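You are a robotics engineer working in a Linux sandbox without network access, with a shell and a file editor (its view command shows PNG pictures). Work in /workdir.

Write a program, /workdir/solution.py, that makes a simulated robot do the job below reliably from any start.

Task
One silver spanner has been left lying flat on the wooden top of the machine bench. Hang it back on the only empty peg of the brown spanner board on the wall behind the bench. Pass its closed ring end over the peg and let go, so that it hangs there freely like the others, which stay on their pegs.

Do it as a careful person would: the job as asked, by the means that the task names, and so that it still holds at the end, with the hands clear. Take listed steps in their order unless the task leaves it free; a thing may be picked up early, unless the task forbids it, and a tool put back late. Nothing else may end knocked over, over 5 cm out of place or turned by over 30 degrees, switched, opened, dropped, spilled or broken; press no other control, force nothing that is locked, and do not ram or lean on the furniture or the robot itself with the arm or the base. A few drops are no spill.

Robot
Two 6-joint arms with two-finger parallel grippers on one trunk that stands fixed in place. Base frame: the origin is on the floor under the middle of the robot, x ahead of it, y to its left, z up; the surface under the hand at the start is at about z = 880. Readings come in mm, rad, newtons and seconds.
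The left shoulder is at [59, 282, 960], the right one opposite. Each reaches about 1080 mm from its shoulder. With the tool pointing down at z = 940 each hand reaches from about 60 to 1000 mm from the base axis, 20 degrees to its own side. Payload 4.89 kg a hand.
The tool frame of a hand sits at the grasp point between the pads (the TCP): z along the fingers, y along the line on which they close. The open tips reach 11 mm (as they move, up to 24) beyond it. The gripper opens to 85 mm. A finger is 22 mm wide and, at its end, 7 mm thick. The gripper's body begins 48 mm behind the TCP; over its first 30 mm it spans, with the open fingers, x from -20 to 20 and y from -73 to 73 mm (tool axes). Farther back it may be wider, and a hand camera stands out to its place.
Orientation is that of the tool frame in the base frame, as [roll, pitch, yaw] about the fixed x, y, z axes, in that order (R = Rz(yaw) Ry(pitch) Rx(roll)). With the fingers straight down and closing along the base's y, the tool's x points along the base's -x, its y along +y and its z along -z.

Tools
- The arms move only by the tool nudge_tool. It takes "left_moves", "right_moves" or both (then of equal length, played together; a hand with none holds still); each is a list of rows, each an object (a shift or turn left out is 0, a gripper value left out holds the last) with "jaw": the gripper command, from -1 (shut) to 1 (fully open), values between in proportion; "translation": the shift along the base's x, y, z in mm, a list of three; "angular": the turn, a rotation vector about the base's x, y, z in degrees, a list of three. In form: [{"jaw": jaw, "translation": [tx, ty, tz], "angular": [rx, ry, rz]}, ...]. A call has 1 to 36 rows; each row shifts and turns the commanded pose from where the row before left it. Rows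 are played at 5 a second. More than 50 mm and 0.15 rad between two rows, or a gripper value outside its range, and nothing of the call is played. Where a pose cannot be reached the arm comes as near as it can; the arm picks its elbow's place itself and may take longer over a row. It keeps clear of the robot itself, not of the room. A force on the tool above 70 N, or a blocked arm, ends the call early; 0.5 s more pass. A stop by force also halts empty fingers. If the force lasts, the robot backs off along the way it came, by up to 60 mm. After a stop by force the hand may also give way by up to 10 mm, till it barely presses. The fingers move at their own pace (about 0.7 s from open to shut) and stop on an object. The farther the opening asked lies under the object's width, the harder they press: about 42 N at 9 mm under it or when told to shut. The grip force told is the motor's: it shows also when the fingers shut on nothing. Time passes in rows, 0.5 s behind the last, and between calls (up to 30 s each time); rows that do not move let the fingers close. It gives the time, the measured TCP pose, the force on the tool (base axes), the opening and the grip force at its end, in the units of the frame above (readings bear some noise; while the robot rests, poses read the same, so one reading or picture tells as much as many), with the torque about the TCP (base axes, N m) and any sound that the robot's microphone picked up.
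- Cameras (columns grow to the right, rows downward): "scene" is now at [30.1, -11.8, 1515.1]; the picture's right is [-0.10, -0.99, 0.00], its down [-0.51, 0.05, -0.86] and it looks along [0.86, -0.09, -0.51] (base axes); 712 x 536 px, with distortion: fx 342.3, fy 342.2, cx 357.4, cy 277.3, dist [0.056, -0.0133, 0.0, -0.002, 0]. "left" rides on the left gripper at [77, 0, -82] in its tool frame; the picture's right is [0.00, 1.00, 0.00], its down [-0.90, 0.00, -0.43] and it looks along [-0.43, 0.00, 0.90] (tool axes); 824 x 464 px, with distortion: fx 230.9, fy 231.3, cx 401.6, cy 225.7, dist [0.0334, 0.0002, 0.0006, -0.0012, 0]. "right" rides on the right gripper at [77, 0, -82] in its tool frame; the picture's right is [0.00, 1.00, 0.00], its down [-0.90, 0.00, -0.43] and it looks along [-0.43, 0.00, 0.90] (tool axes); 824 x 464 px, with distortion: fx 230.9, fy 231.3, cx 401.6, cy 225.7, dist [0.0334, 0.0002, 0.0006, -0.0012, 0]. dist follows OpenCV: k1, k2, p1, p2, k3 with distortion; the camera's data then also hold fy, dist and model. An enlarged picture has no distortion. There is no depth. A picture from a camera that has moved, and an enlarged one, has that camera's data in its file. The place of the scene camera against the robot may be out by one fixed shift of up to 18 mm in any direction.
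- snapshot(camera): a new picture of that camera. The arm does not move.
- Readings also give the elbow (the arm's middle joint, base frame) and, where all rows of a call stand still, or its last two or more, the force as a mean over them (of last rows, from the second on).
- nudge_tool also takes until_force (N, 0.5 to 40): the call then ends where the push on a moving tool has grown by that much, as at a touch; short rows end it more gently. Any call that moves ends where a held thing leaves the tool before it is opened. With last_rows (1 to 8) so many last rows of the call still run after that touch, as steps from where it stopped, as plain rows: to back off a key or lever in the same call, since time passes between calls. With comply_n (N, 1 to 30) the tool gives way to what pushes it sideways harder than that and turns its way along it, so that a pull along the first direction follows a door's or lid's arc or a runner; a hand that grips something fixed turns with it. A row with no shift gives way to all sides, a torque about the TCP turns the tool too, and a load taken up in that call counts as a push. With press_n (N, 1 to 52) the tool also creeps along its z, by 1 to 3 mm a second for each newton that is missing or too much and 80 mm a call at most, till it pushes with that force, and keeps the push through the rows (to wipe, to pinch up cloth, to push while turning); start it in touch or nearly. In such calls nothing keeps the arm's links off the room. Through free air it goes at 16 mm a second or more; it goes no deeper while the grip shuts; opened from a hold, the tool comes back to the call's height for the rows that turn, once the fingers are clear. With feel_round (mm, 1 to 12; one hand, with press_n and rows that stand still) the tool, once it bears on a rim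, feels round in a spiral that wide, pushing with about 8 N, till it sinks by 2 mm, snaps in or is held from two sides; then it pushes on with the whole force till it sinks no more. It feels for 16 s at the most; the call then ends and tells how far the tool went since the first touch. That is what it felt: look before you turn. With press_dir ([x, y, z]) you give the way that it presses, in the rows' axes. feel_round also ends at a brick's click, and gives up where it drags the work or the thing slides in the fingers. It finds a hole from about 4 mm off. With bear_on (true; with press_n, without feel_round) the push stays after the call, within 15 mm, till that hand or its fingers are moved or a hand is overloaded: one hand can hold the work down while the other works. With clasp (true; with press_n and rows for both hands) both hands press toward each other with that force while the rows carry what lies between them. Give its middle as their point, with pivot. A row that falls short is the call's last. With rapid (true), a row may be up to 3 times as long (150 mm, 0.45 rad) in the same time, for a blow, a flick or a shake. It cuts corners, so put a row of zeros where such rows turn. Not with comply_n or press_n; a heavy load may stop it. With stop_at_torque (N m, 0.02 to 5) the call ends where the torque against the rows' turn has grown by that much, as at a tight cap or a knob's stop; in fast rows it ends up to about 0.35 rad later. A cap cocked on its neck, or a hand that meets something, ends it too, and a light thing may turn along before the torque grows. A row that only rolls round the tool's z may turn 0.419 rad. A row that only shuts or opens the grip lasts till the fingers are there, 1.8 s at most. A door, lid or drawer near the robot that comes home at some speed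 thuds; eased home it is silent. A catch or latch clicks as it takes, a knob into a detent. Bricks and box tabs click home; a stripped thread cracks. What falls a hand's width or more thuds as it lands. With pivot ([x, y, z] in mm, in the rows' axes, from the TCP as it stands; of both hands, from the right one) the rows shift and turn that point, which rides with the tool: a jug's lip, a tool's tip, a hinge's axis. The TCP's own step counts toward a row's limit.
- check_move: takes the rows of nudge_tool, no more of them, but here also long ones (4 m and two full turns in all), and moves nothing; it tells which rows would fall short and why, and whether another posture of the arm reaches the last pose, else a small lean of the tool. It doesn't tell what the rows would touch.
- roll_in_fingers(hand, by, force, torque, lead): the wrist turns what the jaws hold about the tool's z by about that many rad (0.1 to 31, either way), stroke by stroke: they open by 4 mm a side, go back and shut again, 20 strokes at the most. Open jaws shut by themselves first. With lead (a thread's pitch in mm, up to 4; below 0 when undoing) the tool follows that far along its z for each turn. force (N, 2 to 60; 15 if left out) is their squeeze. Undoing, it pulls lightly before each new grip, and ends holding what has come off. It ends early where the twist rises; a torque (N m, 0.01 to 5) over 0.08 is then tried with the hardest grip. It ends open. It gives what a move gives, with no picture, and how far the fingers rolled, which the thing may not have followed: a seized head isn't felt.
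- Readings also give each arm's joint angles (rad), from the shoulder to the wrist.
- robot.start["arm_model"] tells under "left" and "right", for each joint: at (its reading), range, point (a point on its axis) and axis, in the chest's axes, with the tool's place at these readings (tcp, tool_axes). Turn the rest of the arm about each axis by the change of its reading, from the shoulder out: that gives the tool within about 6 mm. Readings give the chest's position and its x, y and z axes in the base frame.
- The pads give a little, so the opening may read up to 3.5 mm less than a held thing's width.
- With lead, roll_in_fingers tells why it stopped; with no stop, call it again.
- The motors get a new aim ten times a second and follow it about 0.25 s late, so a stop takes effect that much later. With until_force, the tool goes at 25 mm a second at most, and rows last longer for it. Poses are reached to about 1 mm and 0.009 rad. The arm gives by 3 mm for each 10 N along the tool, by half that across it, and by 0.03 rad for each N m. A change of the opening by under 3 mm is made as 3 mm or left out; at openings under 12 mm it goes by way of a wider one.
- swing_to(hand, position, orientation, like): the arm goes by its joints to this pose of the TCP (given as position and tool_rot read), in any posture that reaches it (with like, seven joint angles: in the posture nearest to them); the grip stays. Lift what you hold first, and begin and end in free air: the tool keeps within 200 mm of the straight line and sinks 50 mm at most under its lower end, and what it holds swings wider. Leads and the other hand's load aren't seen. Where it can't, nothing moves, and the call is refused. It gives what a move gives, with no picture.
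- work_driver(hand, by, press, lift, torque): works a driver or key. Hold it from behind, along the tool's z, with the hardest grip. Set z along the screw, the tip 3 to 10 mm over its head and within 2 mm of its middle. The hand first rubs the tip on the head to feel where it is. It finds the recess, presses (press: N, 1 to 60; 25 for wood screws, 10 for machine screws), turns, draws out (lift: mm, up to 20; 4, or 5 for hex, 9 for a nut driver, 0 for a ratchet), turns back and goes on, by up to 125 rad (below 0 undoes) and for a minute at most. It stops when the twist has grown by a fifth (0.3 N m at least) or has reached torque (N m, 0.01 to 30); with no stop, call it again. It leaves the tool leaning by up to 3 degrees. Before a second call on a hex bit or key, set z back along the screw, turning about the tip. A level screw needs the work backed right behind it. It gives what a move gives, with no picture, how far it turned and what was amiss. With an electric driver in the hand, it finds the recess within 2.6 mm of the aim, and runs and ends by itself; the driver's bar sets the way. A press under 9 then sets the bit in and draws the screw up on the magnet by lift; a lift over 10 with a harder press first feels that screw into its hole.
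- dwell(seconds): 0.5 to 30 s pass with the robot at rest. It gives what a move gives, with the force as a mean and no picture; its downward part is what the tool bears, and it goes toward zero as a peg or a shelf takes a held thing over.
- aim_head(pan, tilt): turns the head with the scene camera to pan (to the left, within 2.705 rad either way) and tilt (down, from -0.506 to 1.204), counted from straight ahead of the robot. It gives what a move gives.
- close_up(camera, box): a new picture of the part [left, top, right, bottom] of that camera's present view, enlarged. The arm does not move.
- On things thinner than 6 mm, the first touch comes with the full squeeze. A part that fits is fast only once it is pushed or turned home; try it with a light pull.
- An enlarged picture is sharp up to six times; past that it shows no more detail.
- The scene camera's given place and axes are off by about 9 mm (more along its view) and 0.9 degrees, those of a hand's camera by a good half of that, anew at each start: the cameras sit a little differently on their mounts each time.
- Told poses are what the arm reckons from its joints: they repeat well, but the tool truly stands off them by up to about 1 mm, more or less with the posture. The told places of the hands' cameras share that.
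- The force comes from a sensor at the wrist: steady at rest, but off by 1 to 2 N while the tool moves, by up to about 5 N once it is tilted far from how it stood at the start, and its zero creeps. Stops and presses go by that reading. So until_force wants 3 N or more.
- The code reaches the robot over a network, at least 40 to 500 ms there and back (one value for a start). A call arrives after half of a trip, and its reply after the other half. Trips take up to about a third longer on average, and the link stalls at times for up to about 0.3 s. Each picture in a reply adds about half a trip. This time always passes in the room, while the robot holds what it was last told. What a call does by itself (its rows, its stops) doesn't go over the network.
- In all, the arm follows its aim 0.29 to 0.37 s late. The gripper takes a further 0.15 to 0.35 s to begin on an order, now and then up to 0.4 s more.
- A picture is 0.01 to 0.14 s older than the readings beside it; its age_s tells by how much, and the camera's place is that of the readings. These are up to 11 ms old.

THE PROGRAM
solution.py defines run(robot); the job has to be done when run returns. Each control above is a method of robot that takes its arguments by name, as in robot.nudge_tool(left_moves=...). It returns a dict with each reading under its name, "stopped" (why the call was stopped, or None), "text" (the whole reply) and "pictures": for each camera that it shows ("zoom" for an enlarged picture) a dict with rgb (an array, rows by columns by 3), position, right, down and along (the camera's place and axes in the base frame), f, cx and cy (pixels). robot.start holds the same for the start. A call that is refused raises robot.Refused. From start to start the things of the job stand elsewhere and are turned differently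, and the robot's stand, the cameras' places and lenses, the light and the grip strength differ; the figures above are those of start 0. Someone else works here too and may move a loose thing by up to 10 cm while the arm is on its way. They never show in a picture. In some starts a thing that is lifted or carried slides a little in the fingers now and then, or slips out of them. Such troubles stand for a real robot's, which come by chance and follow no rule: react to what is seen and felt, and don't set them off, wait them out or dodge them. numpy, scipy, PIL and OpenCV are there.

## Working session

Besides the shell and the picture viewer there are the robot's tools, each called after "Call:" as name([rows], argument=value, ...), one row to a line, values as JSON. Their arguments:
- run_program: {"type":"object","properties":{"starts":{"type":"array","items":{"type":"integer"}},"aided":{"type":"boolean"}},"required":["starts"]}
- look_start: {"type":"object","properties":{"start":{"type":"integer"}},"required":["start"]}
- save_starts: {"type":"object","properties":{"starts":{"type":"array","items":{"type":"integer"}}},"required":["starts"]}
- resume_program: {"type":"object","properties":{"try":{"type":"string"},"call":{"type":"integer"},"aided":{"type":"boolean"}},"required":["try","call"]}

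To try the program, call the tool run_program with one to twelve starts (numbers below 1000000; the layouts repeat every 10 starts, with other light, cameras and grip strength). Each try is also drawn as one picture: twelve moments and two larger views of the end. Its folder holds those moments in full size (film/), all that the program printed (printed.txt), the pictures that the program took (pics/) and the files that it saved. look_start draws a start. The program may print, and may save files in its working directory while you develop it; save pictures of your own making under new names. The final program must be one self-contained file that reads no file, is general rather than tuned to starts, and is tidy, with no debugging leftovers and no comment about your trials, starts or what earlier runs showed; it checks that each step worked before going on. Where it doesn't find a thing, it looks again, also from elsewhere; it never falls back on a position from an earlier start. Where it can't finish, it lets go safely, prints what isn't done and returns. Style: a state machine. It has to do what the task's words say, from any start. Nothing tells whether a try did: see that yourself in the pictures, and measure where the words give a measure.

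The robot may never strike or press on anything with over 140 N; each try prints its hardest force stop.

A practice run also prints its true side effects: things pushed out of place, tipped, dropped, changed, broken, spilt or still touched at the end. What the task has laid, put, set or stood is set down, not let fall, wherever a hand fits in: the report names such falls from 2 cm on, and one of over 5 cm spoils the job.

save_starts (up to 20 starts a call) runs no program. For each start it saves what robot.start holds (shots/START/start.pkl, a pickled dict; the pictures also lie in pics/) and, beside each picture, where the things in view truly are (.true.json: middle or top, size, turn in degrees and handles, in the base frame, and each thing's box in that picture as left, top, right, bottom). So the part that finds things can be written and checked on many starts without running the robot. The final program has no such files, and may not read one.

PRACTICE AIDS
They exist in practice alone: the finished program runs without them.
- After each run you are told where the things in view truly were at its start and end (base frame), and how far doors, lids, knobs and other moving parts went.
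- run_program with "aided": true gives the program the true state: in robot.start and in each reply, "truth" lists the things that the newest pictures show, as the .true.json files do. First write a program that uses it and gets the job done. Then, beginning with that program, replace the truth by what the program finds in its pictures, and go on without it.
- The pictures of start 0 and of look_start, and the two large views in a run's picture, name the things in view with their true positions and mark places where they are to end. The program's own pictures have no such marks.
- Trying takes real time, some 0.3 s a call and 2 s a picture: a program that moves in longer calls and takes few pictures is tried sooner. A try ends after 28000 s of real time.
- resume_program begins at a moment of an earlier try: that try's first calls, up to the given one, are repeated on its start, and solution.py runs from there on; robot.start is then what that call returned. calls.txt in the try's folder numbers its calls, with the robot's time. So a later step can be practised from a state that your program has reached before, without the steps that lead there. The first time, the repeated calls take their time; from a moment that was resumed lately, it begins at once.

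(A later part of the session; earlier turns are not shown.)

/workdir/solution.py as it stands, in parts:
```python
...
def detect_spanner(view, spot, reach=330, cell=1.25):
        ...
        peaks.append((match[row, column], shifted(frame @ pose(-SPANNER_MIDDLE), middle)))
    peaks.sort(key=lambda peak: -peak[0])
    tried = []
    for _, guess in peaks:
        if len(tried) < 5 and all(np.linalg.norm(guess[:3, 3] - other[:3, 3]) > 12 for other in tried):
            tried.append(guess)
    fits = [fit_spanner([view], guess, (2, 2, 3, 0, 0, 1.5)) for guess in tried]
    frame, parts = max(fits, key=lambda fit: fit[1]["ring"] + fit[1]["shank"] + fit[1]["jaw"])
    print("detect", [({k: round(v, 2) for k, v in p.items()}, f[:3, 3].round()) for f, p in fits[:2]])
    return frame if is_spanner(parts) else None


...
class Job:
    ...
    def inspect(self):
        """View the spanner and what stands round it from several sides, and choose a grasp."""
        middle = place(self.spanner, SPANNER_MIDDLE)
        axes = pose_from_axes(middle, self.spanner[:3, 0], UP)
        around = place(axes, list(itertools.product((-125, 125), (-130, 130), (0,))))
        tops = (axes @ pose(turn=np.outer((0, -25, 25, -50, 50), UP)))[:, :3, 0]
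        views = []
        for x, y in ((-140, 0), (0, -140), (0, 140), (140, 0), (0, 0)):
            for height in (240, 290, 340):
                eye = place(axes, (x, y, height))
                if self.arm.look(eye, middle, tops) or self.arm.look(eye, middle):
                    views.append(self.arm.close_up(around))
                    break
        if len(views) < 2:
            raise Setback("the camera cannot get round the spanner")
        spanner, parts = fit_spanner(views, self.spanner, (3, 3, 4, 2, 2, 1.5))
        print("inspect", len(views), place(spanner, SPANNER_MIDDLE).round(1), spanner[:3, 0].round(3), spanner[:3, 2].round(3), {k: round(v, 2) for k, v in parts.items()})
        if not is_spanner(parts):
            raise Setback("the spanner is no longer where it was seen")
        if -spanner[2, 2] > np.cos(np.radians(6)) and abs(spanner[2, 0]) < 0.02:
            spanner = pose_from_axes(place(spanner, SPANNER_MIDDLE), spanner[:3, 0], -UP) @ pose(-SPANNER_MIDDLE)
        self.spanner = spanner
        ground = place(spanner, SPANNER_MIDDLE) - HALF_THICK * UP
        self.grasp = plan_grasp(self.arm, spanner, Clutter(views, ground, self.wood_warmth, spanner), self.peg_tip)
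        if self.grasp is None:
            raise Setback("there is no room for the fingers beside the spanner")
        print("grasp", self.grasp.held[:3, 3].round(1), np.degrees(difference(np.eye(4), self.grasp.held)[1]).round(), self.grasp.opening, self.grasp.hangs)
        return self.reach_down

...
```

View /workdir/runs/008_start1/film.png

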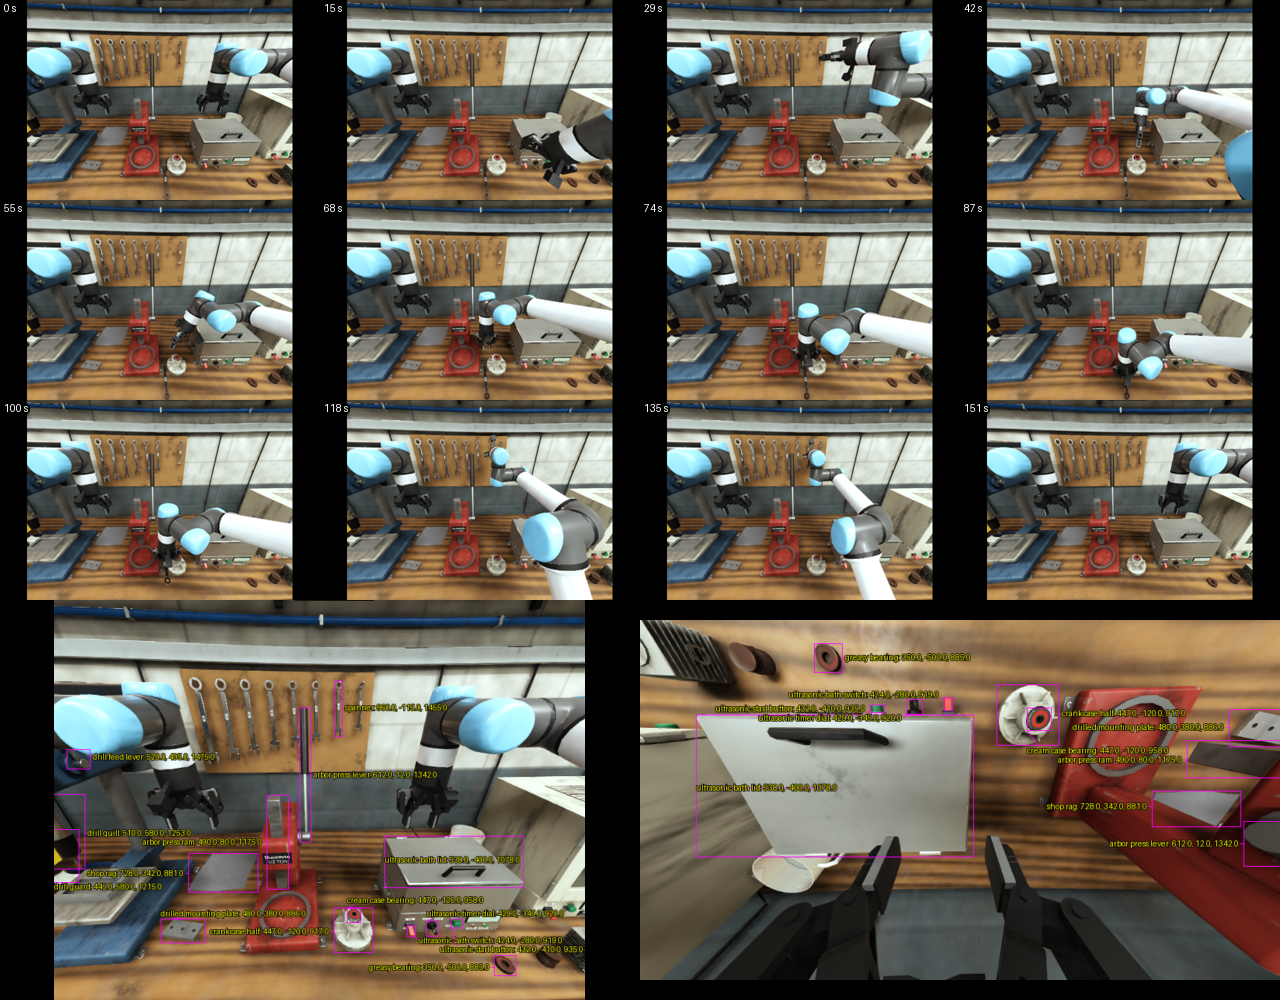

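```bash
cd /workdir && cut -c1-150 runs/008_start1/calls.txt; ls runs/008_start1/pics | grep png | tr '\n' ' '
```

```text
1 0.8 s close_up
2 2.1 s dwell
3 4.5 s nudge_tool
4 4.6 s snapshot
5 7.9 s nudge_tool
6 8.0 s snapshot
7 10.7 s nudge_tool
8 10.8 s snapshot
9 14.9 s nudge_tool
10 17.6 s nudge_tool
11 17.7 s snapshot
12 21.6 s nudge_tool
13 24.2 s nudge_tool
14 24.3 s snapshot
15 29.4 s nudge_tool
16 29.5 s close_up
17 31.5 s nudge_tool
18 36.3 s nudge_tool
19 36.4 s close_up
20 42.2 s nudge_tool
21 42.3 s close_up
22 45.3 s nudge_tool
23 47.7 s nudge_tool
24 47.8 s close_up
25 55.0 s nudge_tool
26 55.2 s close_up
27 58.4 s nudge_tool
28 58.5 s close_up
29 61.7 s nudge_tool
30 63.5 s nudge_tool
31 63.6 s close_up
32 67.8 s nudge_tool
33 70.1 s nudge_tool
34 72.1 s nudge_tool
35 73.9 s nudge_tool
36 74.0 s close_up
37 79.1 s nudge_tool
38 79.2 s close_up
39 81.1 s nudge_tool
40 82.8 s nudge_tool
41 86.6 s nudge_tool
42 89.7 s nudge_tool
43 91.1 s nudge_tool
44 93.4 s nudge_tool
45 100.2 s nudge_tool
46 100.3 s close_up
47 105.1 s nudge_tool
48 110.8 s nudge_tool
49 112.8 s nudge_tool
50 112.9 s close_up
51 115.4 s nudge_tool
52 115.5 s close_up
53 117.8 s nudge_tool
54 120.0 s nudge_tool
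55 121.8 s nudge_tool
56 121.9 s close_up
57 127.6 s nudge_tool
58 130.8 s nudge_tool
59 135.2 s nudge_tool
60 138.8 s nudge_tool
61 146.0 s nudge_tool
62 146.1 s close_up
63 150.6 s nudge_tool
000_left.png 000_right.png 000_scene.png 001_zoom.png 004_right.png 007_right.png 009_right.png 013_right.png 017_right.png 020_zoom.png 024_zoom.png 027_zoom.png 031_zoom.png 034_zoom.png 036_zoom.png 040_zoom.png 047_zoom.png 050_zoom.png 061_zoom.png 066_zoom.png 068_zoom.png 073_zoom.png 082_zoom.png 
```

```bash
cd /workdir && sed -i 's/{k: round(v, 2) for k, v in p.items()}/[round(float(v), 2) for v in p.values()]/; s/{k: round(v, 2) for k, v in parts.items()}/[round(float(v), 2) for v in parts.values()]/' solution.py
```

```text
(no output)
```

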